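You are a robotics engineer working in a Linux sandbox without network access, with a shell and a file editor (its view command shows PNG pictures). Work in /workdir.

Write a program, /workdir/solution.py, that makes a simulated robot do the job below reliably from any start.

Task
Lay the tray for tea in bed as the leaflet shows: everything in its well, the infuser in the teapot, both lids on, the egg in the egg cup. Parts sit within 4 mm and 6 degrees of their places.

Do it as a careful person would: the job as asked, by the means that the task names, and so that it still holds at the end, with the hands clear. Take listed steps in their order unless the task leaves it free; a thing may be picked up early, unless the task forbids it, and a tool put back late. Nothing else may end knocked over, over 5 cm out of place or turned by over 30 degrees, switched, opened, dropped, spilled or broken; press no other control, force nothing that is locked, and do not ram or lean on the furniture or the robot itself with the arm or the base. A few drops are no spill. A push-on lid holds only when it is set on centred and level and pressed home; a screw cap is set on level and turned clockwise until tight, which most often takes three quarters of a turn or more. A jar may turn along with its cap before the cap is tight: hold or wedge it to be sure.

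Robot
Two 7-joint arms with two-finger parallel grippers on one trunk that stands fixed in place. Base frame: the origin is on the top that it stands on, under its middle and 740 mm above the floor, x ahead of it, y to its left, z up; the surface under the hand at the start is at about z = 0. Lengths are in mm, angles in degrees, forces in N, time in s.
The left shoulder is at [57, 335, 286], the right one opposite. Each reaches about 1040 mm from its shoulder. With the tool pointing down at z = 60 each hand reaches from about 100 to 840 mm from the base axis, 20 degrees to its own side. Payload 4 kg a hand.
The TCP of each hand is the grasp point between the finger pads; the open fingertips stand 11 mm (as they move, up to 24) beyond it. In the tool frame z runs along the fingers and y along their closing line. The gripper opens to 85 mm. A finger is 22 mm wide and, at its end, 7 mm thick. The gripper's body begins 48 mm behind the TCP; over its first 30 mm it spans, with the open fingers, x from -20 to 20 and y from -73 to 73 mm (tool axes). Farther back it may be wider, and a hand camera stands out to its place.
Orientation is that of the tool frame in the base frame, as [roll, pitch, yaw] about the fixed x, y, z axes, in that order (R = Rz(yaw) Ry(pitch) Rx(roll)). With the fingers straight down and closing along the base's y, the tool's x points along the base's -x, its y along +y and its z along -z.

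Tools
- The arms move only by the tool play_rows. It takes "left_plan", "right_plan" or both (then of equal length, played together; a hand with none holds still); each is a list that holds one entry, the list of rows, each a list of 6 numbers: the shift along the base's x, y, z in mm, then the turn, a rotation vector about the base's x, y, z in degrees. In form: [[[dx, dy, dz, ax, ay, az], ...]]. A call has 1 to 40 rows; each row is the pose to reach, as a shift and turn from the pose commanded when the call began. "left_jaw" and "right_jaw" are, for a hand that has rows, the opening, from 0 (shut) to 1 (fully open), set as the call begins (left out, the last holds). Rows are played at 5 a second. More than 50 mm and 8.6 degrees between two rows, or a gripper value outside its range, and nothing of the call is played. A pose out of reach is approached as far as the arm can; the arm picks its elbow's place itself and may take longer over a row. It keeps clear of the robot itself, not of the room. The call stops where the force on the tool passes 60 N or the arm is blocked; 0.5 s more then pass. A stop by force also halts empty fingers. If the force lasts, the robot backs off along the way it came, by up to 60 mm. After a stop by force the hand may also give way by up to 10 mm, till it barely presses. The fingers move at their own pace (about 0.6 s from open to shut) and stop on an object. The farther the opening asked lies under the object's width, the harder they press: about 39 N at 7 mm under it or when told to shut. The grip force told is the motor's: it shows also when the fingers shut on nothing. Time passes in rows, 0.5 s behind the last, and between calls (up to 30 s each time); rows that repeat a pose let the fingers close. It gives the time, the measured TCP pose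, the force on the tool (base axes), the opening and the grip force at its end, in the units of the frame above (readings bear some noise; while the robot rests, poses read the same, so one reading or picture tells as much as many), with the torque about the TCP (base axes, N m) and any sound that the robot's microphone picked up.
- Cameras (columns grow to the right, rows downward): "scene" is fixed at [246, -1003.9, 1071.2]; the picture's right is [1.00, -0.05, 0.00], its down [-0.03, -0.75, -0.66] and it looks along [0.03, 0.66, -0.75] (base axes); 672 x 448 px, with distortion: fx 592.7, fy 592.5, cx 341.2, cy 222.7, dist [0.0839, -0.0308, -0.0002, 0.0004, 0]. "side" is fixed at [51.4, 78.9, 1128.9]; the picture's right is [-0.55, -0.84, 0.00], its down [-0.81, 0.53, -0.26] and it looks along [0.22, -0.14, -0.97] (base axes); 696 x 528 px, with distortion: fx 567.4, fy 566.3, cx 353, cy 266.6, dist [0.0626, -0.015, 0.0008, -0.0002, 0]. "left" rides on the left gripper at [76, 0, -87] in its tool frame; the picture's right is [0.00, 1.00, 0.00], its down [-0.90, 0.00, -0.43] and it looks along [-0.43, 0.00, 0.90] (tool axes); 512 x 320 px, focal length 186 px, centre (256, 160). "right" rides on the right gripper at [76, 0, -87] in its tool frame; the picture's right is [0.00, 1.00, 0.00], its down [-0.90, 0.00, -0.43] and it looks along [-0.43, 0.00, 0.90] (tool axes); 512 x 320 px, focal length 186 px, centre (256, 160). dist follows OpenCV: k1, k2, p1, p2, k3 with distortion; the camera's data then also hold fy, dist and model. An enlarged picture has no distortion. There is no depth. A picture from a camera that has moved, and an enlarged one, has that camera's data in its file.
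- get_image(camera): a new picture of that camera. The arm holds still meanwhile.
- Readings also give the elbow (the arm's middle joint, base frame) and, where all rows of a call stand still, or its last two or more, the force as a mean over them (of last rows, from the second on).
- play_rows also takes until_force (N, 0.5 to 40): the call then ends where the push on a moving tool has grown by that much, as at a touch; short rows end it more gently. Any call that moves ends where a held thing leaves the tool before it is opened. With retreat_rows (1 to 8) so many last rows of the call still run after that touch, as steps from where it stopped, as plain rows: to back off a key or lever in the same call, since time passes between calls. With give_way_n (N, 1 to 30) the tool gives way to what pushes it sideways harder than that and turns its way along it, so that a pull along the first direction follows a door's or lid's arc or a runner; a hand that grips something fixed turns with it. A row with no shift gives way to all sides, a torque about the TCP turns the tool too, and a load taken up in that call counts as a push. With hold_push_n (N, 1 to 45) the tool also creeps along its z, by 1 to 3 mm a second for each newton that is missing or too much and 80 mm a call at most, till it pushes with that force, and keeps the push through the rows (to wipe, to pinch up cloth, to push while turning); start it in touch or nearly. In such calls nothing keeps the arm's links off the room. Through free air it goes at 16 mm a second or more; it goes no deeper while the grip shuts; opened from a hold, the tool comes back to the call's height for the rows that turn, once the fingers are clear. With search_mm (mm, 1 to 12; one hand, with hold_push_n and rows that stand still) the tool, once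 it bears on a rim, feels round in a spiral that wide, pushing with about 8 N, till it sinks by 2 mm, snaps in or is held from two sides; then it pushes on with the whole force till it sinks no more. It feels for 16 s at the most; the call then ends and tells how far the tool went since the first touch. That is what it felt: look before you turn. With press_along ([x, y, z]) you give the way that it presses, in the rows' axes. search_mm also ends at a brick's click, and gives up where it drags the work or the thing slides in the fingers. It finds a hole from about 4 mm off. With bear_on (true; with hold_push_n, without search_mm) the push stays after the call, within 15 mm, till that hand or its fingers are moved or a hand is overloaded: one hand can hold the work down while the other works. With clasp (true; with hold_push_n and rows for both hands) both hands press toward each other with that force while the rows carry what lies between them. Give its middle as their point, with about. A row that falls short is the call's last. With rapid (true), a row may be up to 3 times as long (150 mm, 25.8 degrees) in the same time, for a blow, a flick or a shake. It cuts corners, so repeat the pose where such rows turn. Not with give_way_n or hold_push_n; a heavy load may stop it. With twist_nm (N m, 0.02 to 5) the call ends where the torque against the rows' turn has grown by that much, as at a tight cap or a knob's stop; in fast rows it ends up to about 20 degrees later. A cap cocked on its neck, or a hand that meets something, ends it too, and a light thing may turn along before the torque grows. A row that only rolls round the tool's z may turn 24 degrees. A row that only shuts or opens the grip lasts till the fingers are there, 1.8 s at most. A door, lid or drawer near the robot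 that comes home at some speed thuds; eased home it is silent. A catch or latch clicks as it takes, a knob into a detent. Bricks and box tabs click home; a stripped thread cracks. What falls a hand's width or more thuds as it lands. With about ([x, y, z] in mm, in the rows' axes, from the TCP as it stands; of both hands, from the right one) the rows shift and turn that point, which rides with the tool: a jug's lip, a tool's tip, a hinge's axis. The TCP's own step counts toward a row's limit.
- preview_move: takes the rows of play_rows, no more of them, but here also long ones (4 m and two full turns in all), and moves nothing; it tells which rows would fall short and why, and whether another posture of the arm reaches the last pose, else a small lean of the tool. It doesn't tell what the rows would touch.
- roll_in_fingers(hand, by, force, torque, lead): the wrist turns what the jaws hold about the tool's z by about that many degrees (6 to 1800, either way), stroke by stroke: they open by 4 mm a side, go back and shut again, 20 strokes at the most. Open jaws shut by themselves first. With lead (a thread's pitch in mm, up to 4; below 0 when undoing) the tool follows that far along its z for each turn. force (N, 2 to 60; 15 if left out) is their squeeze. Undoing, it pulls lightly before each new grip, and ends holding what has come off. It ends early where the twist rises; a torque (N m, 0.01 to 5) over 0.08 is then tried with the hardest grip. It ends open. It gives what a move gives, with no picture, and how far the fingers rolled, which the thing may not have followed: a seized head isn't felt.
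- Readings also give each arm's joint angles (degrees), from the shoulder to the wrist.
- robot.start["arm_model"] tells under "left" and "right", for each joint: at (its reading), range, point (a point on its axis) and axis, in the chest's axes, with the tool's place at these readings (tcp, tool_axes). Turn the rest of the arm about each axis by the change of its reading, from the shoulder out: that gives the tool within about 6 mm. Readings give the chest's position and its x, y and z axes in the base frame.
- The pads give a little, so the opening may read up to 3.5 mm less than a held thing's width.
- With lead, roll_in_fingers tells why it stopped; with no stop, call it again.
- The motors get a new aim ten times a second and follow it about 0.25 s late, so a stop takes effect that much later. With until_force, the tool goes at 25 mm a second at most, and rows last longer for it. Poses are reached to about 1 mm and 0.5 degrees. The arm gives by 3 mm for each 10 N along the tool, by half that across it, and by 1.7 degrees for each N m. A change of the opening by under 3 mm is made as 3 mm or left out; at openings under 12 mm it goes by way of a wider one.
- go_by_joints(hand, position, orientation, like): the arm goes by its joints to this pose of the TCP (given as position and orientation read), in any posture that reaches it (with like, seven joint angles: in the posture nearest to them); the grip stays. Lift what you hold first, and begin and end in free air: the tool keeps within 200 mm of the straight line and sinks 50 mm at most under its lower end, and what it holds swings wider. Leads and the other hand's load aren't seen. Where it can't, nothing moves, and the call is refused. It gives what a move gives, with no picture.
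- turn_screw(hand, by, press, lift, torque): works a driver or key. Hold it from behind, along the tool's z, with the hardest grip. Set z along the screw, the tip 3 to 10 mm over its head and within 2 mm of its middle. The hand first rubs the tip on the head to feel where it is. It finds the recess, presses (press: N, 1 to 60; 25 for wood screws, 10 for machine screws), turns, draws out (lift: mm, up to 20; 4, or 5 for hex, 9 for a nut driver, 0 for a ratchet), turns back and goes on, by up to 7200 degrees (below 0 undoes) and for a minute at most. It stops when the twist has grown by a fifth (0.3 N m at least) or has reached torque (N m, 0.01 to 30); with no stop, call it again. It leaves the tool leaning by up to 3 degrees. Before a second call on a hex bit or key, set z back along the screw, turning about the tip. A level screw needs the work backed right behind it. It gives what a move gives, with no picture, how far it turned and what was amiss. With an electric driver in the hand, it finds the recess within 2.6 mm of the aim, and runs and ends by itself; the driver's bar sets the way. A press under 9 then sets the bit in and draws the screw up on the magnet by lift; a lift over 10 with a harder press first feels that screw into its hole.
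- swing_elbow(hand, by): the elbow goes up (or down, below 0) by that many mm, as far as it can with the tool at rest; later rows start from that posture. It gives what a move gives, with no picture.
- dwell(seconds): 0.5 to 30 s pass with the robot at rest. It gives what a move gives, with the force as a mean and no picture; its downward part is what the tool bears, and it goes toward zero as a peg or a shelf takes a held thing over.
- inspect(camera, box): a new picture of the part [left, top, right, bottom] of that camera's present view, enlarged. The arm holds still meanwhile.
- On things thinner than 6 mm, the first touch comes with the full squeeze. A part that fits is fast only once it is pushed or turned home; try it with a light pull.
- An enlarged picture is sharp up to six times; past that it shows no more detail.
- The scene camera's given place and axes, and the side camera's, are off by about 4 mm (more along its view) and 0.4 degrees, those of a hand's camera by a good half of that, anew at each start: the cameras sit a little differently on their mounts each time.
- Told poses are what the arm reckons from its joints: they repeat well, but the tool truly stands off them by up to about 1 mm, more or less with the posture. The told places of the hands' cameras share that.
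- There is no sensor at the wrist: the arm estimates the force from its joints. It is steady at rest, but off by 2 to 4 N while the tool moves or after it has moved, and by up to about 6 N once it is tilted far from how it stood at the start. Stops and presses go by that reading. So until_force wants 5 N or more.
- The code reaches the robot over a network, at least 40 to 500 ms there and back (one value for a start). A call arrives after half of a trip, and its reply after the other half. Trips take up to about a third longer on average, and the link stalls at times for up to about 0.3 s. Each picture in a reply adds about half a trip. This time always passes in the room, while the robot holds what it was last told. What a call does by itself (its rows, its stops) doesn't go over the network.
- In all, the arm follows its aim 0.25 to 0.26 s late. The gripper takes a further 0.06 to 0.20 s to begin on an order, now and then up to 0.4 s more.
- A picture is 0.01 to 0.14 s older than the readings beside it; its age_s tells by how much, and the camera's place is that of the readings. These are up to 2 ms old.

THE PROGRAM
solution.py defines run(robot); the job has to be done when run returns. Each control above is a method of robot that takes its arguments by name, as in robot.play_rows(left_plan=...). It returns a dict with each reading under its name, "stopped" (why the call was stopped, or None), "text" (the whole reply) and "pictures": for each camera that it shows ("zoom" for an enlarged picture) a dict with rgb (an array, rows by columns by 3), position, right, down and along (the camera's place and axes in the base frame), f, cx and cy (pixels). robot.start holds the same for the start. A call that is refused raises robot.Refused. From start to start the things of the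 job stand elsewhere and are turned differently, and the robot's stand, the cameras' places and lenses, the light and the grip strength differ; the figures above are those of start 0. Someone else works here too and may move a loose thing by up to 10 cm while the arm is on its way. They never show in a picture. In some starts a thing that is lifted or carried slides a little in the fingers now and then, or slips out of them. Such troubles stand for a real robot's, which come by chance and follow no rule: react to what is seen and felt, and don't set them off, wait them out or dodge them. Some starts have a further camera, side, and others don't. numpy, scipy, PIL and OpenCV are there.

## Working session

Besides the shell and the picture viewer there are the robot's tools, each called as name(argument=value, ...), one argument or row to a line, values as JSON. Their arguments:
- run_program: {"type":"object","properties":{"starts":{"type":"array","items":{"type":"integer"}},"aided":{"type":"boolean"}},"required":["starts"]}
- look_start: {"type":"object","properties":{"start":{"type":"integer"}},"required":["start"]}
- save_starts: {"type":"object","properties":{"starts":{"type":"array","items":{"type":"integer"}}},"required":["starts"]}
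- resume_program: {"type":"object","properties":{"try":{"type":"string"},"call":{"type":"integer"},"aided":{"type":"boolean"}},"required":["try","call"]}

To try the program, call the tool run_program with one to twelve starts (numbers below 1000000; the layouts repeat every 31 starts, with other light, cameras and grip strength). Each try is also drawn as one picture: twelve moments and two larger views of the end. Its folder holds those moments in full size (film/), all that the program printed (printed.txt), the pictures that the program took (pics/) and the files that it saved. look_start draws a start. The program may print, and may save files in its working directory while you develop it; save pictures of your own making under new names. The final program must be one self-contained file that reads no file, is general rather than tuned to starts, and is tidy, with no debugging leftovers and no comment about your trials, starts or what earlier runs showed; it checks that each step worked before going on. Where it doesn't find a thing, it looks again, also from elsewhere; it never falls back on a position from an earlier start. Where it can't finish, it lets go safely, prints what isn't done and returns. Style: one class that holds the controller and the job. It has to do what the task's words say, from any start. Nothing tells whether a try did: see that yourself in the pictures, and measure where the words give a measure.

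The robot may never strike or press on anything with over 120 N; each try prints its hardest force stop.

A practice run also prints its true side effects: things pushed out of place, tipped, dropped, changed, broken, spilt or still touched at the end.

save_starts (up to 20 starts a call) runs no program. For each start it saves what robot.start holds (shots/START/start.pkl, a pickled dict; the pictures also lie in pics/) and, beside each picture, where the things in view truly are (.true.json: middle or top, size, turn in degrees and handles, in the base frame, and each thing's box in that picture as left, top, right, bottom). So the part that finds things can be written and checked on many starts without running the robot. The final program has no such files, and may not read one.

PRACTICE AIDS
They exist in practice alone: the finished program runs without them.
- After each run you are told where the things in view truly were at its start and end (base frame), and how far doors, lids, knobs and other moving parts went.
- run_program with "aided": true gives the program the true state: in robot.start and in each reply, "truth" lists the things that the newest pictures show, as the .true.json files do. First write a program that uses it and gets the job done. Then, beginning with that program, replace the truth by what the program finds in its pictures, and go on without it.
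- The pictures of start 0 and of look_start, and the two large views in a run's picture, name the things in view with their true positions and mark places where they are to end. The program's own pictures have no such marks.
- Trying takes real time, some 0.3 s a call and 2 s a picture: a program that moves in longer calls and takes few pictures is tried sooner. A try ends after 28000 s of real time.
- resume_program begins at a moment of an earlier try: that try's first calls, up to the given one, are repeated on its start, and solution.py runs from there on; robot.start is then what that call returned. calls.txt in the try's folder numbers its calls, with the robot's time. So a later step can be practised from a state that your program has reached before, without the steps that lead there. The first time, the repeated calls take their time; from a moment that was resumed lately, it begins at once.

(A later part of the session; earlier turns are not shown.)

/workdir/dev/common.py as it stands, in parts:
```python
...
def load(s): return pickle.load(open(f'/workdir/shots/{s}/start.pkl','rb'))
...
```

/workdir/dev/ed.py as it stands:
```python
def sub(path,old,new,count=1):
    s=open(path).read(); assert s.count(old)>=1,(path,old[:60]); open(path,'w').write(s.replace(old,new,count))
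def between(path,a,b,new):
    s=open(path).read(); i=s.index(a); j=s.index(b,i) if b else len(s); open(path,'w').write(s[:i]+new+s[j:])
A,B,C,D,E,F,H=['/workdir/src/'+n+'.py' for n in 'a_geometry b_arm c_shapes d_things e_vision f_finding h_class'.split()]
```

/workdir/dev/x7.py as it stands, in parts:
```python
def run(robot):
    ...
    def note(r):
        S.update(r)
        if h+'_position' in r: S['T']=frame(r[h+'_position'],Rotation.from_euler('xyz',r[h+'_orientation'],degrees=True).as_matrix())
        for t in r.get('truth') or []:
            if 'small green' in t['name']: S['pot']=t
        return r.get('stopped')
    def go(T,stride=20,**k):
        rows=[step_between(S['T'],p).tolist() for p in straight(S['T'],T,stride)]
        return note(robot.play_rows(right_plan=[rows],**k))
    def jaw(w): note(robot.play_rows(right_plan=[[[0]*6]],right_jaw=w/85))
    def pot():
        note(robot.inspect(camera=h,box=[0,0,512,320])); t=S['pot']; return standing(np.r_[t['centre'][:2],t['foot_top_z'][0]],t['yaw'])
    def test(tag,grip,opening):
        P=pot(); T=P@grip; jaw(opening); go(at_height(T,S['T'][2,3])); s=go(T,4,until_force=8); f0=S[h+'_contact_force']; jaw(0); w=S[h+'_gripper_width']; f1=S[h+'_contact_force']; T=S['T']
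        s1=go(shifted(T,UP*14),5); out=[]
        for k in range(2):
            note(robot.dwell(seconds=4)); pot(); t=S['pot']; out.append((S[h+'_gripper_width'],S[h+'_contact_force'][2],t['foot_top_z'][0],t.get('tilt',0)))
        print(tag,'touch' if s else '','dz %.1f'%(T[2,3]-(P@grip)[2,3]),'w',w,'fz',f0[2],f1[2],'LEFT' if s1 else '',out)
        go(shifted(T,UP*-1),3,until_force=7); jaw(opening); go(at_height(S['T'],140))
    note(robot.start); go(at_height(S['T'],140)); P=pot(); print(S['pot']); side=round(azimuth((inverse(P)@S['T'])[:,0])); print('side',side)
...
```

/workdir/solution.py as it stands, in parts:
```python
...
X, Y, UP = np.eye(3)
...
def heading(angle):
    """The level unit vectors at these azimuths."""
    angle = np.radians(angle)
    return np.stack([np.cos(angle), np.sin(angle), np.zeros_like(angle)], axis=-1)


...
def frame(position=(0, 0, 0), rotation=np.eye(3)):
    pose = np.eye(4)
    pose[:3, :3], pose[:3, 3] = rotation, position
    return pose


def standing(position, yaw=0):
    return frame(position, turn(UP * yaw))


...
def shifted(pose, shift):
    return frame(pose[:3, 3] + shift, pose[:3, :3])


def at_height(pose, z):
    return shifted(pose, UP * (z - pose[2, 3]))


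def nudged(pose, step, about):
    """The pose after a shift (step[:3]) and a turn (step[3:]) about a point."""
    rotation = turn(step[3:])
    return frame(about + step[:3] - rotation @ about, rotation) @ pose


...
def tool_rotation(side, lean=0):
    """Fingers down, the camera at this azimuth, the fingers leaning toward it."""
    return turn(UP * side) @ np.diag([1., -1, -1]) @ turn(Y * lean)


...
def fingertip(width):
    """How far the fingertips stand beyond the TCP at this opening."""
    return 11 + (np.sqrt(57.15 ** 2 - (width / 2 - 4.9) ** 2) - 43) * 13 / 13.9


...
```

```bash
cd /workdir; python - <<'EOF'
exec(open('/workdir/dev/ed.py').read())
P='dev/x7.py'
between(P,"        s1=go(shifted(T,UP*14),5)","        print(tag",'''        pot(); t0=S['pot']; s1=go(shifted(T,UP*50),20) or go(shifted(T,(0,-60,50))@standing((0,0,0),40),40) or go(shifted(T,UP*50),40); out=[(t0['foot_top_z'][0],t0.get('tilt',0))]
        for k in range(2):
            note(robot.dwell(seconds=.5+6*k)); pot(); t=S['pot']; out.append((S[h+'_gripper_width'],t['foot_top_z'][0],t.get('tilt',0)))
''')
between(P,"    for z in (85.5,84.5",None,'''    for z,sd,lean in ((87,0,0),(85.5,0,0),(84,0,0),(82.5,0,0),(84,50,0),(85,0,15),(85,0,-15)):
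        R=tool_rotation(sd,lean); test('wall %.1f side %d lean %d'%(z,sd,lean),frame(UP*88+R@(0,32,88-z-fingertip(7)),R),26)
''')
EOF
cat src/[a-b]_*.py dev/x7.py > solution.py; python -c "import solution"; sed -n '40,43p' runs/017_start0/calls.txt
```

```text
40 109.1 s play_rows
41 109.3 s inspect
42 111.4 s play_rows
43 115.0 s play_rows
```

resume_program(
  try="runs/017_start13",
  call=41,
  aided=true,
)

```text
start 13: the program ran to its end; ended at 337 s after 112 calls; force stops 0; side effects: none; picture: runs/019_start13/film.png
truly, at the start (base frame, mm): bamboo bed tray middle [313.0, -115.0, 18.0], turned -90.0 degrees; small green teapot middle [389.0, -391.0, 54.0], turned 8.0 degrees; yellow cup middle [390.0, 200.0, 42.0], turned 180.0 degrees; white milk jug middle [515.0, -529.0, 34.0], turned -5.0 degrees; white sugar pot middle [156.0, -407.0, 29.0], turned -169.0 degrees; blue egg cup middle [318.0, 130.0, 31.0], turned 180.0 degrees; red sand timer middle [296.0, 225.0, 47.0], turned 178.0 degrees; steel infuser middle [137.0, -603.0, 28.0], turned -96.0 degrees; green teapot lid middle [243.0, -496.0, 24.0], turned -172.0 degrees; white sugar lid middle [98.0, 160.0, 16.0], turned -67.0 degrees; boiled egg middle [351.0, 347.0, 19.0], turned 6.0 degrees; tea tray leaflet middle [585.0, -74.0, 133.0], turned -87.0 degrees; white egg board middle [318.0, 190.0, 10.0], turned -90.0 degrees; white china board middle [345.0, -432.0, 4.0], turned 8.0 degrees
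truly, at the end (base frame, mm): bamboo bed tray middle [313.0, -115.0, 18.0], turned -90.0 degrees; small green teapot middle [437.0, -465.0, 54.0], turned 60.0 degrees; yellow cup middle [390.0, 200.0, 42.0], turned 180.0 degrees; white milk jug middle [515.0, -529.0, 34.0], turned -5.0 degrees; white sugar pot middle [156.0, -407.0, 29.0], turned -169.0 degrees; blue egg cup middle [318.0, 130.0, 31.0], turned 180.0 degrees; red sand timer middle [296.0, 225.0, 47.0], turned 178.0 degrees; steel infuser middle [137.0, -603.0, 28.0], turned -96.0 degrees; green teapot lid middle [242.0, -496.0, 24.0], turned -172.0 degrees; white sugar lid middle [98.0, 160.0, 16.0], turned -67.0 degrees; boiled egg middle [351.0, 347.0, 19.0], turned 6.0 degrees; white china board middle [345.0, -432.0, 4.0], turned 8.0 degrees; enamel mug middle [595.0, -802.0, 145.0], turned 180.0 degrees; white egg board middle [318.0, 190.0, 10.0], turned -90.0 degrees; tea tray leaflet middle [585.0, -74.0, 133.0], turned -87.0 degrees
```

resume_program(
  try="runs/017_start0",
  call=40,
  aided=true,
)

```text
start 0: the program ran to its end; ended at 305 s after 111 calls; force stops 0; side effects: none; picture: runs/020_start0/film.png
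truly, at the start (base frame, mm): bamboo bed tray middle [313.0, -15.0, 18.0], turned -90.0 degrees; small green teapot middle [389.0, -277.0, 54.0], turned 12.0 degrees; yellow cup middle [378.0, 296.0, 42.0], turned 170.0 degrees; white milk jug middle [562.0, -433.0, 34.0], turned 135.0 degrees; white sugar pot middle [352.0, -435.0, 31.0], turned -21.0 degrees; blue egg cup middle [513.0, 314.0, 23.0], turned 54.0 degrees; red sand timer middle [290.0, 325.0, 47.0], turned 56.0 degrees; steel infuser middle [198.0, -287.0, 36.0], turned -129.0 degrees; green teapot lid middle [236.0, -393.0, 24.0], turned -165.0 degrees; white sugar lid middle [201.0, 278.0, 24.0], turned 72.0 degrees; boiled egg middle [320.0, 422.0, 27.0], turned 114.0 degrees; tea tray leaflet middle [593.0, 25.0, 133.0], turned -90.0 degrees; white egg board middle [318.0, 290.0, 10.0], turned -90.0 degrees; succulent middle [670.0, 515.0, 53.0], turned -160.0 degrees; white china board middle [347.0, -320.0, 4.0], turned 12.0 degrees
truly, at the end (base frame, mm): bamboo bed tray middle [313.0, -15.0, 18.0], turned -90.0 degrees; small green teapot middle [440.0, -466.0, 46.0], turned -142.0 degrees; yellow cup middle [378.0, 296.0, 42.0], turned 170.0 degrees; white milk jug middle [562.0, -433.0, 34.0], turned 135.0 degrees; white sugar pot middle [332.0, -437.0, 31.0], turned -24.0 degrees; blue egg cup middle [513.0, 314.0, 23.0], turned 54.0 degrees; red sand timer middle [290.0, 325.0, 47.0], turned 56.0 degrees; steel infuser middle [198.0, -287.0, 36.0], turned -129.0 degrees; green teapot lid middle [236.0, -393.0, 24.0], turned -165.0 degrees; white sugar lid middle [201.0, 278.0, 24.0], turned 72.0 degrees; boiled egg middle [320.0, 422.0, 27.0], turned 114.0 degrees; white china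 board middle [347.0, -320.0, 4.0], turned 12.0 degrees; white egg board middle [318.0, 290.0, 10.0], turned -90.0 degrees
```

```bash
cd /workdir; cat runs/019_*/log.txt runs/020_*/log.txt | cut -c1-200
```

```text
{'name': 'small green teapot', 'centre': [389.0, -391.0, 54.0], 'size': [188.0, 112.0, 92.0], 'yaw': 8.0, 'tilt': 0, 'foot_top_z': [8.0, 100.0]}
side 60
wall 87.0 side 0 lean 0  dz -0.3 w 6.6 fz -3.0 -3.2 LEFT [(8.0, 0), (0.0, 8.0, 0), (0.0, 8.0, 0)]
wall 85.5 side 0 lean 0  dz 0.2 w 6.6 fz -0.9 0.1  [(8.0, 1), (6.6, 57.0, 1), (6.6, 57.0, 1)]
wall 84.0 side 0 lean 0  dz 0.5 w 7.0 fz -0.6 -0.4  [(8.0, 0), (7.0, 57.0, 2), (7.0, 57.0, 2)]
wall 82.5 side 0 lean 0  dz 0.5 w 7.4 fz -2.0 -1.4 LEFT [(8.0, 1), (0.0, 8.0, 0), (0.0, 8.0, 0)]
wall 84.0 side 50 lean 0  dz -0.7 w 7.4 fz -1.0 -1.1  [(8.0, 0), (7.0, 53.0, 4), (7.0, 53.0, 4)]
wall 85.0 side 0 lean 15  dz -0.2 w 7.0 fz -3.3 -2.6  [(8.0, 1), (7.0, 57.0, 1), (7.0, 57.0, 1)]
wall 85.0 side 0 lean -15  dz 0.3 w 7.0 fz -1.3 -1.5  [(8.0, 1), (7.0, 58.0, 1), (7.0, 58.0, 1)]
{'name': 'small green teapot', 'centre': [389.0, -277.0, 54.0], 'size': [188.0, 112.0, 92.0], 'yaw': 12.0, 'tilt': 0, 'foot_top_z': [8.0, 100.0]}
side 75
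wall 87.0 side 0 lean 0  dz -0.3 w 6.8 fz -0.4 0.3 LEFT [(8.0, 0), (0.0, 8.0, 0), (0.0, 8.0, 0)]
wall 85.5 side 0 lean 0  dz 0.5 w 7.3 fz -0.8 -0.6 LEFT [(8.0, 0), (0.0, 0.0, 0), (0.0, 0.0, 0)]
wall 84.0 side 0 lean 0  dz -0.5 w 7.5 fz 0.0 0.4  [(0.0, 0), (6.5, 45.0, 11), (6.5, 45.0, 11)]
wall 82.5 side 0 lean 0  dz 0.3 w 7.5 fz -0.1 1.8 LEFT [(0.0, 1), (0.0, 0.0, 0), (0.0, 0.0, 0)]
wall 84.0 side 50 lean 0  dz -0.6 w 8.1 fz 0.6 1.3  [(0.0, 0), (6.8, 38.0, 10), (6.5, 38.0, 10)]
wall 85.0 side 0 lean 15  dz 0.4 w 7.3 fz 0.8 0.8  [(0.0, 1), (6.8, 47.0, 4), (6.8, 47.0, 4)]
wall 85.0 side 0 lean -15  dz 0.5 w 7.3 fz -1.1 -0.3  [(0.0, 1), (6.8, 48.0, 5), (6.8, 48.0, 5)]
```

```bash
cd /workdir; python -c "
import json;d=json.load(open('shots/0/pics/000_scene.true.json'));d=d if isinstance(d,list) else d.get('things',d)
print([t for t in d if 'small green' in str(t)])" 2>&1 | cut -c1-500; python - <<'EOF'
exec(open('/workdir/dev/ed.py').read())
P='dev/x7.py'
sub(P,"jaw(opening); go(at_height(T,S['T'][2,3])); s=go(T,4,until_force=8);","jaw(opening); B=shifted(T,-T[:3,2]*25); go(at_height(B,S['T'][2,3])); go(B,20); s=go(T,4,until_force=8);")
sub(P,"go(shifted(T,UP*50),20) or go(shifted(T,(0,-60,50))@standing((0,0,0),40),40) or go(shifted(T,UP*50),40)","go(shifted(T,UP*30),20) or go(nudged(shifted(T,UP*30),np.r_[80,0,0,0,0,16],P[:3,3]),40) or go(shifted(T,UP*30),40)")
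sub(P,"jaw(opening); go(at_height(S['T'],140))","jaw(opening); go(shifted(S['T'],-S['T'][:3,2]*25),8); go(at_height(S['T'],150))")
between(P,"    for z,sd,lean in",None,'''    for phi,d in ((28,12),(28,7),(28,16),(22,8),(34,12)):
        o=heading(-90.); z=o*np.sin(np.radians(phi))-UP*np.cos(np.radians(phi)); y=o*np.cos(np.radians(phi))+UP*np.sin(np.radians(phi))
        test('slant %d depth %d'%(phi,d),frame(34.8*o+83*UP+z*(d-fingertip(8)),np.stack([np.cross(y,z),y,z],1)),22)
    for x,z in ((69,27),(72,30),(69,42)):
        test('handle %d %d'%(x,z),frame((x,0,z+fingertip(10)),tool_rotation(0)),26)
''')
EOF
cat src/[a-b]_*.py dev/x7.py > solution.py; python -c "import solution"
```

```text
[{'name': 'small green teapot', 'centre': [389.0, -277.0, 54.0], 'size': [188.0, 112.0, 92.0], 'yaw': 12.0, 'tilt': 0, 'foot_top_z': [8.0, 100.0], 'box': [348, 250, 434, 306]}]
```

resume_program(
  try="runs/017_start13",
  call=41,
  aided=true,
)

```text
start 13: the program ran to its end; ended at 381 s after 146 calls; force stops 0; side effects: none; picture: runs/021_start13/film.png
truly, at the start (base frame, mm): bamboo bed tray middle [313.0, -115.0, 18.0], turned -90.0 degrees; small green teapot middle [389.0, -391.0, 54.0], turned 8.0 degrees; yellow cup middle [390.0, 200.0, 42.0], turned 180.0 degrees; white milk jug middle [515.0, -529.0, 34.0], turned -5.0 degrees; white sugar pot middle [156.0, -407.0, 29.0], turned -169.0 degrees; blue egg cup middle [318.0, 130.0, 31.0], turned 180.0 degrees; red sand timer middle [296.0, 225.0, 47.0], turned 178.0 degrees; steel infuser middle [137.0, -603.0, 28.0], turned -96.0 degrees; green teapot lid middle [243.0, -496.0, 24.0], turned -172.0 degrees; white sugar lid middle [98.0, 160.0, 16.0], turned -67.0 degrees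; boiled egg middle [351.0, 347.0, 19.0], turned 6.0 degrees; tea tray leaflet middle [585.0, -74.0, 133.0], turned -87.0 degrees; white egg board middle [318.0, 190.0, 10.0], turned -90.0 degrees; white china board middle [345.0, -432.0, 4.0], turned 8.0 degrees
truly, at the end (base frame, mm): bamboo bed tray middle [313.0, -115.0, 18.0], turned -90.0 degrees; small green teapot middle [392.0, -407.0, 54.0], turned 7.0 degrees; yellow cup middle [390.0, 200.0, 42.0], turned 180.0 degrees; white milk jug middle [515.0, -529.0, 34.0], turned -5.0 degrees; white sugar pot middle [156.0, -407.0, 29.0], turned -169.0 degrees; blue egg cup middle [318.0, 130.0, 31.0], turned 180.0 degrees; red sand timer middle [296.0, 225.0, 47.0], turned 178.0 degrees; steel infuser middle [137.0, -603.0, 28.0], turned -96.0 degrees; green teapot lid middle [242.0, -496.0, 24.0], turned -172.0 degrees; white sugar lid middle [98.0, 160.0, 16.0], turned -67.0 degrees; boiled egg middle [351.0, 347.0, 19.0], turned 6.0 degrees; white china board middle [345.0, -432.0, 4.0], turned 8.0 degrees; tea tray leaflet middle [585.0, -74.0, 133.0], turned -87.0 degrees; white egg board middle [318.0, 190.0, 10.0], turned -90.0 degrees; enamel mug middle [595.0, -802.0, 145.0], turned 180.0 degrees
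```

resume_program(
  try="runs/017_start0",
  call=40,
  aided=true,
)

```text
start 0: the program ran to its end; ended at 328 s after 146 calls; force stops 0; side effects: none; picture: runs/022_start0/film.png
truly, at the start (base frame, mm): bamboo bed tray middle [313.0, -15.0, 18.0], turned -90.0 degrees; small green teapot middle [389.0, -277.0, 54.0], turned 12.0 degrees; yellow cup middle [378.0, 296.0, 42.0], turned 170.0 degrees; white milk jug middle [562.0, -433.0, 34.0], turned 135.0 degrees; white sugar pot middle [352.0, -435.0, 31.0], turned -21.0 degrees; blue egg cup middle [513.0, 314.0, 23.0], turned 54.0 degrees; red sand timer middle [290.0, 325.0, 47.0], turned 56.0 degrees; steel infuser middle [198.0, -287.0, 36.0], turned -129.0 degrees; green teapot lid middle [236.0, -393.0, 24.0], turned -165.0 degrees; white sugar lid middle [201.0, 278.0, 24.0], turned 72.0 degrees; boiled egg middle [320.0, 422.0, 27.0], turned 114.0 degrees; tea tray leaflet middle [593.0, 25.0, 133.0], turned -90.0 degrees; white egg board middle [318.0, 290.0, 10.0], turned -90.0 degrees; succulent middle [670.0, 515.0, 53.0], turned -160.0 degrees; white china board middle [347.0, -320.0, 4.0], turned 12.0 degrees
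truly, at the end (base frame, mm): bamboo bed tray middle [313.0, -15.0, 18.0], turned -90.0 degrees; small green teapot middle [395.0, -309.0, 54.0], turned 14.0 degrees; yellow cup middle [378.0, 296.0, 42.0], turned 170.0 degrees; white milk jug middle [562.0, -433.0, 34.0], turned 135.0 degrees; white sugar pot middle [352.0, -435.0, 31.0], turned -21.0 degrees; blue egg cup middle [513.0, 314.0, 23.0], turned 54.0 degrees; red sand timer middle [290.0, 325.0, 47.0], turned 56.0 degrees; steel infuser middle [198.0, -287.0, 36.0], turned -129.0 degrees; green teapot lid middle [236.0, -393.0, 24.0], turned -165.0 degrees; white sugar lid middle [201.0, 278.0, 24.0], turned 72.0 degrees; boiled egg middle [320.0, 422.0, 27.0], turned 114.0 degrees; white china board middle [347.0, -320.0, 4.0], turned 12.0 degrees; tea tray leaflet middle [593.0, 25.0, 133.0], turned -90.0 degrees; white egg board middle [318.0, 290.0, 10.0], turned -90.0 degrees
```

```bash
cd /workdir; cat runs/021_*/log.txt runs/022_*/log.txt | grep -v name | cut -c1-200
```

```text
side 60
slant 28 depth 12  dz 0.3 w 7.4 fz -1.9 -1.6  [(8.0, 0), (7.4, 36.0, 2), (7.4, 36.0, 2)]
slant 28 depth 7  dz 0.2 w 8.2 fz -0.5 -0.9  [(8.0, 0), (7.0, 30.0, 6), (7.0, 30.0, 6)]
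slant 28 depth 16  dz 0.1 w 7.4 fz -2.6 -2.5  [(8.0, 0), (7.4, 38.0, 0), (7.4, 38.0, 0)]
slant 22 depth 8  dz 0.6 w 7.0 fz -1.6 -1.3  [(8.0, 0), (7.0, 37.0, 1), (7.0, 37.0, 1)]
slant 34 depth 12  dz 0.4 w 8.6 fz -2.1 -2.0  [(8.0, 0), (7.4, 29.0, 7), (7.4, 29.0, 7)]
handle 69 27  dz 0.1 w 10.1 fz -1.4 -1.6  [(8.0, 0), (10.1, 37.0, 0), (10.1, 37.0, 0)]
handle 72 30  dz 0.4 w 10.1 fz -1.1 0.3  [(8.0, 0), (10.1, -7.0, 17), (10.1, -7.0, 17)]
handle 69 42  dz 0.3 w 9.4 fz -2.7 -3.1  [(8.0, 0), (9.4, 14.0, 9), (9.4, 14.0, 9)]
side 75
slant 28 depth 12  dz -0.5 w 7.5 fz 0.8 0.9  [(8.0, 0), (7.5, 37.0, 1), (7.5, 37.0, 1)]
slant 28 depth 7  dz 1.0 w 7.5 fz 0.1 1.0  [(8.0, 0), (6.0, 4.0, 15), (6.0, 4.0, 16)]
slant 28 depth 16  dz 0.7 w 7.5 fz 1.1 1.4  [(8.0, 0), (7.5, 38.0, 1), (7.5, 38.0, 1)]
slant 22 depth 8  dz 0.6 w 7.3 fz 0.2 0.2  [(8.0, 0), (7.3, 38.0, 0), (7.3, 38.0, 0)]
slant 34 depth 12  dz 0.4 w 8.3 fz 1.2 2.7  [(8.0, 0), (7.5, 28.0, 7), (7.5, 28.0, 7)]
handle 69 27  dz 0.6 w 9.9 fz 0.7 0.7  [(8.0, 0), (9.9, 39.0, 0), (9.9, 39.0, 0)]
handle 72 30  dz 0.5 w 9.9 fz -0.1 -0.1  [(8.0, 0), (9.9, 39.0, 0), (9.9, 39.0, 0)]
handle 69 42  dz -0.2 w 9.1 fz 0.1 0.5  [(8.0, 0), (9.1, 32.0, 2), (9.1, 32.0, 2)]
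```

```bash
cd /workdir
for r in 0 14 21; do echo == $r; awk '/lay infuser/{f++} /lay teapot lid/{if(f==1)exit} f==1' runs/017_start$r/log.txt | grep -E 'off|pick' | cut -c1-130; done; grep -E 'lay |pick' runs/017_start21/log.txt | cut -c1-70 | sed -n '7,20p'; grep -B6 -m1 'no clear way back' runs/017_start13/log.txt | cut -c1-140
```

```text
== 0
  177 #76 p31 pick infuser left (330, 0, 0) yaw 120
        p36 infuser ok s0.74 c0.81 n204 tilt 0.3 off [  0.3  -0.2  74.3 119.9] ERR [ 1.  -1.4 -0.3] yaw 0.0 ttilt 0 
        p36 teapot ok s0.62 c0.46 n200 tilt 0.0 off [-0.1 -0.7  0.7 -0.1] ERR [ 0.9 -1.5  1.1] yaw -0.2 ttilt 0 
        p38 infuser ok s0.74 c0.84 n204 tilt 0.4 off [  0.5   0.1  58.  119.9] ERR [ 0.8 -0.8 -0.4] yaw 0.0 ttilt 0 
        p38 teapot ok s0.62 c0.42 n189 tilt 0.1 off [-0.1 -0.7  0.5 -0.2] ERR [ 1.1 -1.4  0.7] yaw -0.3 ttilt 0 
        p39 infuser ok s0.73 c0.86 n172 tilt 0.5 off [  0.6  -0.2   2.5 120. ] ERR [ 0.8 -1.2 -0.3] yaw -0.0 ttilt 0 
        p40 infuser ok s0.74 c0.90 n192 tilt 0.6 off [ -1.2   1.7  -0.9 120. ] ERR [ 0.3 -1.6 -0.8] yaw 0.0 ttilt 0 
== 14
  216 #119 p48 pick infuser right (330, 0, 0) yaw 165
        p53 infuser ok s0.77 c0.75 n204 tilt 1.9 off [  2.6  -3.2  72.1 164.9] ERR [-0.3 -0.4  0.6] yaw 0.0 ttilt 2 
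        p53 teapot ok s0.62 c0.38 n187 tilt 0.2 off [ 1.1 -0.4  1.   0.4] ERR [-0.2 -0.5  1.2] yaw 0.2 ttilt 0 
        p55 infuser ok s0.78 c0.77 n204 tilt 0.1 off [  0.3   0.1  57.4 164.9] ERR [-0.  -0.4  0.2] yaw -0.0 ttilt 0 
        p55 teapot ok s0.64 c0.36 n184 tilt 0.2 off [ 1.3 -0.7  0.6  0.4] ERR [-0.2 -0.6  1. ] yaw 0.2 ttilt 0 
        p56 infuser ok s0.80 c0.78 n149 tilt 0.7 off [  0.   -0.3  -1.2 165.3] ERR [ 0.1 -1.  -0.7] yaw 0.0 ttilt 0 
        p57 infuser ok s0.86 c0.79 n172 tilt 0.7 off [  0.4  -0.6  -1.2 165.3] ERR [-0.4 -0.8 -0.6] yaw 0.0 ttilt 0 
== 21
  190 #78 p32 pick infuser left (285, 0, 0) yaw 120
        p37 infuser ok s0.74 c0.74 n204 tilt 0.4 off [  0.1   0.3  74.3 120. ] ERR [ 0.4 -1.1 -0.2] yaw -0.0 ttilt 0 
        p37 teapot ok s0.67 c0.51 n195 tilt 0.2 off [ 1.1 -0.2  0.5 -0.4] ERR [ 0.7 -0.9  1.2] yaw -0.4 ttilt 0 
        p39 infuser ok s0.75 c0.75 n204 tilt 0.1 off [ -0.    0.5  57.7 120.3] ERR [ 0.5 -1.1  0.5] yaw 0.0 ttilt 0 
        p39 teapot ok s0.66 c0.45 n184 tilt 0.0 off [ 1.1 -0.2  0.6 -0.5] ERR [ 0.7 -0.8  1.3] yaw -0.4 ttilt 0 
        p40 infuser ok s0.76 c0.76 n173 tilt 0.5 off [  0.1   0.1   1.9 119.8] ERR [ 1.1 -0.9 -0.3] yaw 0.0 ttilt 0 
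        p41 infuser ok s0.75 c0.88 n165 tilt 0.5 off [  0.3  -1.9  -1.4 119.8] ERR [ 1.3 -1.  -0.6] yaw 0.0 ttilt 0 
  228 #99 p42 pick teapot lid left (300, 0, 0) yaw 120
  257 #118 p52 lay sugar pot
  280 #121 p52 pick sugar pot right (15, 10, 0) yaw 0
  312 #142 p63 lay milk jug
  328 #145 p63 pick milk jug right (75, 10, 0) yaw 0
  358 #164 p73 lay sugar lid
  371 #168 p73 pick sugar lid left (0, -20, 0) yaw 15
  401 #187 p83 lay timer
  412 #191 p83 pick timer left (30, -10, 0) yaw 0
  443 #213 p95 lay infuser
  448 #215 p95 pick infuser left (315, 0, 0) yaw 120
  479 #234 p105 lay teapot lid
  483 #236 p105 pick teapot lid left (285, 0, 0) yaw 120
  511 #257 p116 lay egg cup
        p138 egg cup ok s0.67 c0.51 n187 tilt 0.1 off [-0.4  0.7  0.8 74.8] ERR [ 0.3  0.8 -0. ] yaw 0.0 ttilt 0 
  666 #341 p139 release 
        p139 egg cup ok s0.68 c0.55 n190 tilt 0.2 off [-0.2  0.8  0.8 74.8] ERR [ 0.4 -0.3  0. ] yaw 0.0 ttilt 0 
  671 #344 p140 lay egg
  671 #344 p140 study egg
        p140 egg ok s0.88 c0.73 n71 tilt 101.0 [350.6 319.   24.8] ERR [-2.  -1.5  0.6] yaw 0.0 ttilt 98 ?
egg: the right arm has no clear way back
```

```bash
cd /workdir && wc src/*.py && cat build.sh && cat src/a_geometry.py src/b_arm.py
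```

```text
  116   438  3410 src/a_geometry.py
  141   956  6721 src/b_arm.py
  137   893  7089 src/c_shapes.py
  152  1213  8196 src/d_things.py
  138   957  7364 src/e_vision.py
  268  1953 14983 src/f_finding.py
  779  4572 41807 src/h_class.py
 1731 10982 89570 total
#!/bin/sh
cd /workdir; cat src/[a-h]_*.py $1 > solution.py; [ -n "$2" ] && echo "$2" >> solution.py; python -c "import solution"
"""Lays the tea tray as the leaflet shows.

The hand cameras find every part by fitting the outline of its known shape to
the edges in the pictures. A planner picks a hand and a grasp that clear the
room at both ends, and each part is measured again in the fingers, lowered
until it is felt to sit, and checked in its place.

Lengths are in mm and angles in degrees. A pose is a 4 x 4 matrix in the base
frame. A thing's own frame has its origin under its axis, at its foot.
"""
from functools import lru_cache
from itertools import chain, islice, product
from types import SimpleNamespace as Record

import cv2
import numpy as np
from scipy.ndimage import gaussian_filter1d, maximum_filter
from scipy.spatial.transform import Rotation

X, Y, UP = np.eye(3)


# ---------------------------------------------------------------- geometry

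def norm(vectors):
    return np.sqrt(np.sum(np.square(vectors), axis=-1))


def unit(vectors):
    return vectors / np.maximum(norm(vectors), 1e-9)[..., None]


def wrapped(angle, period=360):
    return (angle + period / 2) % period - period / 2


def heading(angle):
    """The level unit vectors at these azimuths."""
    angle = np.radians(angle)
    return np.stack([np.cos(angle), np.sin(angle), np.zeros_like(angle)], axis=-1)


def azimuth(vector):
    return np.degrees(np.arctan2(vector[1], vector[0]))


def turn(vector):
    """The rotation matrix of a rotation vector."""
    return cv2.Rodrigues(np.radians(vector, dtype=float))[0]


def turn_vector(rotation):
    return Rotation.from_matrix(rotation[:3, :3]).as_rotvec(degrees=True)


def frame(position=(0, 0, 0), rotation=np.eye(3)):
    pose = np.eye(4)
    pose[:3, :3], pose[:3, 3] = rotation, position
    return pose


def standing(position, yaw=0):
    return frame(position, turn(UP * yaw))


def inverse(pose):
    return frame(-pose[:3, 3] @ pose[:3, :3], pose[:3, :3].T)


def to_base(pose, points):
    return points @ pose[:3, :3].T + pose[:3, 3]


def to_own(pose, points):
    return (points - pose[:3, 3]) @ pose[:3, :3]


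def shifted(pose, shift):
    return frame(pose[:3, 3] + shift, pose[:3, :3])


def at_height(pose, z):
    return shifted(pose, UP * (z - pose[2, 3]))


def nudged(pose, step, about):
    """The pose after a shift (step[:3]) and a turn (step[3:]) about a point."""
    rotation = turn(step[3:])
    return frame(about + step[:3] - rotation @ about, rotation) @ pose


def step_between(start, end, about=None):
    """The shift and turn about a point that take one pose to another."""
    about = start[:3, 3] if about is None else about
    motion = end @ inverse(start)
    return np.r_[to_base(motion, about) - about, turn_vector(motion)]


def tilt(pose, other=np.eye(4)):
    """The angle between the z axes of two poses."""
    return np.degrees(np.arccos(np.clip(pose[:3, 2] @ other[:3, 2], -1, 1)))


def spaced(corners, spacing):
    """Points about this far apart along a polyline."""
    corners = np.asarray(corners, float)
    along = np.r_[0, np.cumsum(norm(np.diff(corners[:, :3], axis=0)))]
    stations = np.linspace(0, along[-1], max(2, round(along[-1] / spacing) + 1))
    return np.stack([np.interp(stations, along, column) for column in corners.T], axis=1)


def tool_rotation(side, lean=0):
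    """Fingers down, the camera at this azimuth, the fingers leaning toward it."""
    return turn(UP * side) @ np.diag([1., -1, -1]) @ turn(Y * lean)


# ------------------------------------------------------------ arm and hand

UPPER_ARM, FOREARM, WRIST_TO_TCP = 420.8, 314.3, 309.5
OPEN = 85.0
HANDS = ("left", "right")
HAND_CAMERA = frame((76, 0, -87), turn(Y * -25.5) @ turn(UP * 90))
JOINT_MARGINS = np.array([4, 4, 4, 1.5, 4, 3, 5])
MAST = np.vstack([spaced([(0, 0, 10, 55), (0, 0, 60, 55)], 25),
                  spaced([(70, 0, 115, 38), (-90, 0, 115, 38)], 30),
                  spaced([(-20, 0, 115, 45), (-95, 0, 805, 45)], 40)])


def other(hand):
    return HANDS[1 - HANDS.index(hand)]


def arm_model(start, hand):
    """The arm's joint axes and its tool's pose with all joints at zero."""
    told = start["arm_model"][hand]
    points, axes = np.array(told["point"], float), np.array(told["axis"], float)
    tool = frame(told["tcp"], np.transpose(told["tool_axes"]))
    for joint, angle in enumerate(told["at"]):
        undo = nudged(np.eye(4), np.r_[0, 0, 0, -angle * axes[joint]], points[joint])
        points[joint + 1:] = to_base(undo, points[joint + 1:])
        axes[joint + 1:] = axes[joint + 1:] @ undo[:3, :3].T
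        tool = undo @ tool
    chest = np.array(start["chest position"])
    shoulder = np.r_[points[0, :2], points[1, 2]] + chest
    return Record(points=points + chest, axes=np.round(axes), limits=np.array(told["range"], float).T,
                  tool=frame(tool[:3, 3] + chest, np.round(tool[:3, :3])), shoulder=shoulder,
                  pillar=spaced([(*shoulder[:2], 10, 52), (*shoulder, 52)], 30))


def forward(arm, angles):
    """The joints' points and axes and the tool's pose at these joint angles."""
    rotation, shift = np.eye(3), np.zeros(3)
    points, axes = np.empty((7, 3)), np.empty((7, 3))
    for joint, angle in enumerate(angles):
        points[joint] = rotation @ arm.points[joint] + shift
        axes[joint] = rotation @ arm.axes[joint]
        step = turn(axes[joint] * angle)
        rotation, shift = step @ rotation, step @ (shift - points[joint]) + points[joint]
    return points, axes, frame(shift, rotation) @ arm.tool


def within_limits(arm, angles, care=1.0):
    margins = care * JOINT_MARGINS
    return np.all(angles > arm.limits[0] + margins) and np.all(angles < arm.limits[1] - margins)


def posture(arm, tool, swing=0):
    """Joint angles for a tool pose, the elbow swung so far from its top; or None."""
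    wrist = tool[:3, 3] - WRIST_TO_TCP * tool[:3, 2] - arm.shoulder
    reach = norm(wrist)
    if not 150 < reach < UPPER_ARM + FOREARM - 5:
        return None
    line = wrist / reach
    along = (UPPER_ARM ** 2 + reach ** 2 - FOREARM ** 2) / (2 * reach)
    aside = turn(line * swing) @ unit(UP - line * line[2])
    elbow = along * line + np.sqrt(UPPER_ARM ** 2 - along ** 2) * aside
    sense = 1 if elbow[:2] @ wrist[:2] > 0 else -1
    q1, q2 = azimuth(sense * elbow), sense * np.degrees(np.arccos(elbow[2] / UPPER_ARM))
    rotation = turn(UP * q1) @ turn(Y * q2)
    forearm = unit(wrist - elbow) @ rotation
    q3, q4 = azimuth(forearm), np.degrees(np.arccos(forearm[2]))
    rest = (rotation @ turn(UP * q3) @ turn(Y * q4)).T @ tool[:3, :3] @ arm.tool[:3, :3].T
    q5, q6 = azimuth(rest[:, 2]), np.degrees(np.arccos(rest[2, 2]))
    q7 = azimuth((-rest[2, 0], rest[2, 1]))
    angles = np.array([q1, q2, q3, q4, q5, q6, q7]) * arm.axes.sum(axis=1)
    return angles if within_limits(arm, angles) else None


def follow(arm, angles, path, care=1.0):
    """The joint angles that the robot takes along a path; None at a joint's limit."""
    scale = np.r_[np.full(3, 1e-3), np.full(3, np.pi / 180)]
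    track = []
    for pose in path:
        for _ in range(2):
            points, axes, tool = forward(arm, angles)
            jacobian = np.hstack([np.cross(axes, tool[:3, 3] - points) / 1000, axes]).T
            error = step_between(tool, pose) * scale
            angles = angles + np.degrees(jacobian.T @ np.linalg.solve(
                jacobian @ jacobian.T + 1e-6 * np.eye(6), error))
        if norm(error[:3]) > 0.01 or not within_limits(arm, angles, care):
            return None
        track.append(angles)
    return track


def straight(start, end, stride=40, long_way=False):
    """Poses along a straight line, each within one row of the last."""
    shift, rotation = end[:3, 3] - start[:3, 3], end[:3, :3] @ start[:3, :3].T
    yaw = wrapped(2 * azimuth(Rotation.from_matrix(rotation).as_quat()[[3, 2]]))
    lean = turn_vector(turn(-UP * yaw) @ rotation)
    if long_way:
        yaw -= np.copysign(360, yaw)
    count = max(1, int(np.ceil(max(norm(shift) / stride, np.hypot(yaw, norm(lean)) / 8))))
    return [frame(start[:3, 3] + shift * part, turn(UP * yaw * part) @ turn(lean * part) @ start[:3, :3])
            for part in np.arange(1, count + 1) / count]


def fingertip(width):
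    """How far the fingertips stand beyond the TCP at this opening."""
    return 11 + (np.sqrt(57.15 ** 2 - (width / 2 - 4.9) ** 2) - 43) * 13 / 13.9


@lru_cache(maxsize=None)
def hand_balls(width):
    """Balls (x, y, z, radius) in the tool frame that cover the hand."""
    y, z = width / 2, fingertip(width)
    knuckle = np.interp(width, (0, 40, 85), (56, 62, 67)), np.interp(width, (0, 40, 85), (-66, -76, -88))
    chains = [[(x, y + 3.7, z - 3.7, 4.4), (x, y + 3.7, z - 35, 4.4)] for x in (-7.3, 0, 7.3)]
    chains += [[(0, y + 8, z - 12, 7), (0, y + 10, z - 44, 8)]]
    chains += [[(x, y + 8, z - 45, 8), (x, 13, -78, 8)] for x in (-12, 12)]
    chains += [[(x, y + 12, z - 47, 9), (x, y + 25, z - 52, 10), (x, *knuckle, 11), (x, 35, -100, 11)]
               for x in (-7, 7)]
    finger = np.vstack([spaced(corners, 1.5 * corners[0][3]) for corners in chains])
    body = [(0, -14, -69, 22), (0, 14, -69, 22), (0, 0, -100, 42), (0, 0, -130, 42), (0, 0, -160, 46),
            (-43, 0, -101, 26), (80, 0, -98, 25), (55, 0, -112, 20), (54, -24, -154, 33), (54, 24, -154, 33),
            (0, 0, -200, 50), (0, 0, -240, 50), (0, 0, -275, 50)]
    return np.vstack([finger, finger * (1, -1, 1, 1), body])


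def placed(pose, balls):
    return np.c_[to_base(pose, balls[:, :3]), balls[:, 3]]


def arm_balls(arm, angles):
    """Balls that cover the upper arm, and balls that cover the forearm."""
    points = forward(arm, angles)[0]
    shoulder, elbow, wrist = np.r_[arm.shoulder, 66], np.r_[points[3], 66], np.r_[points[5], 56]
    return np.linspace(shoulder, elbow, 9), np.linspace(elbow, wrist, 7)[1:]


def gap(balls, others):
    """For each ball, the distance to the nearest of the others."""
    squares = (np.sum(balls[:, :3] ** 2, axis=1)[:, None] + np.sum(others[:, :3] ** 2, axis=1)
               - 2 * balls[:, :3] @ others[:, :3].T)
    return np.min(np.sqrt(np.maximum(squares, 0)) - others[:, 3], axis=1) - balls[:, 3]
```

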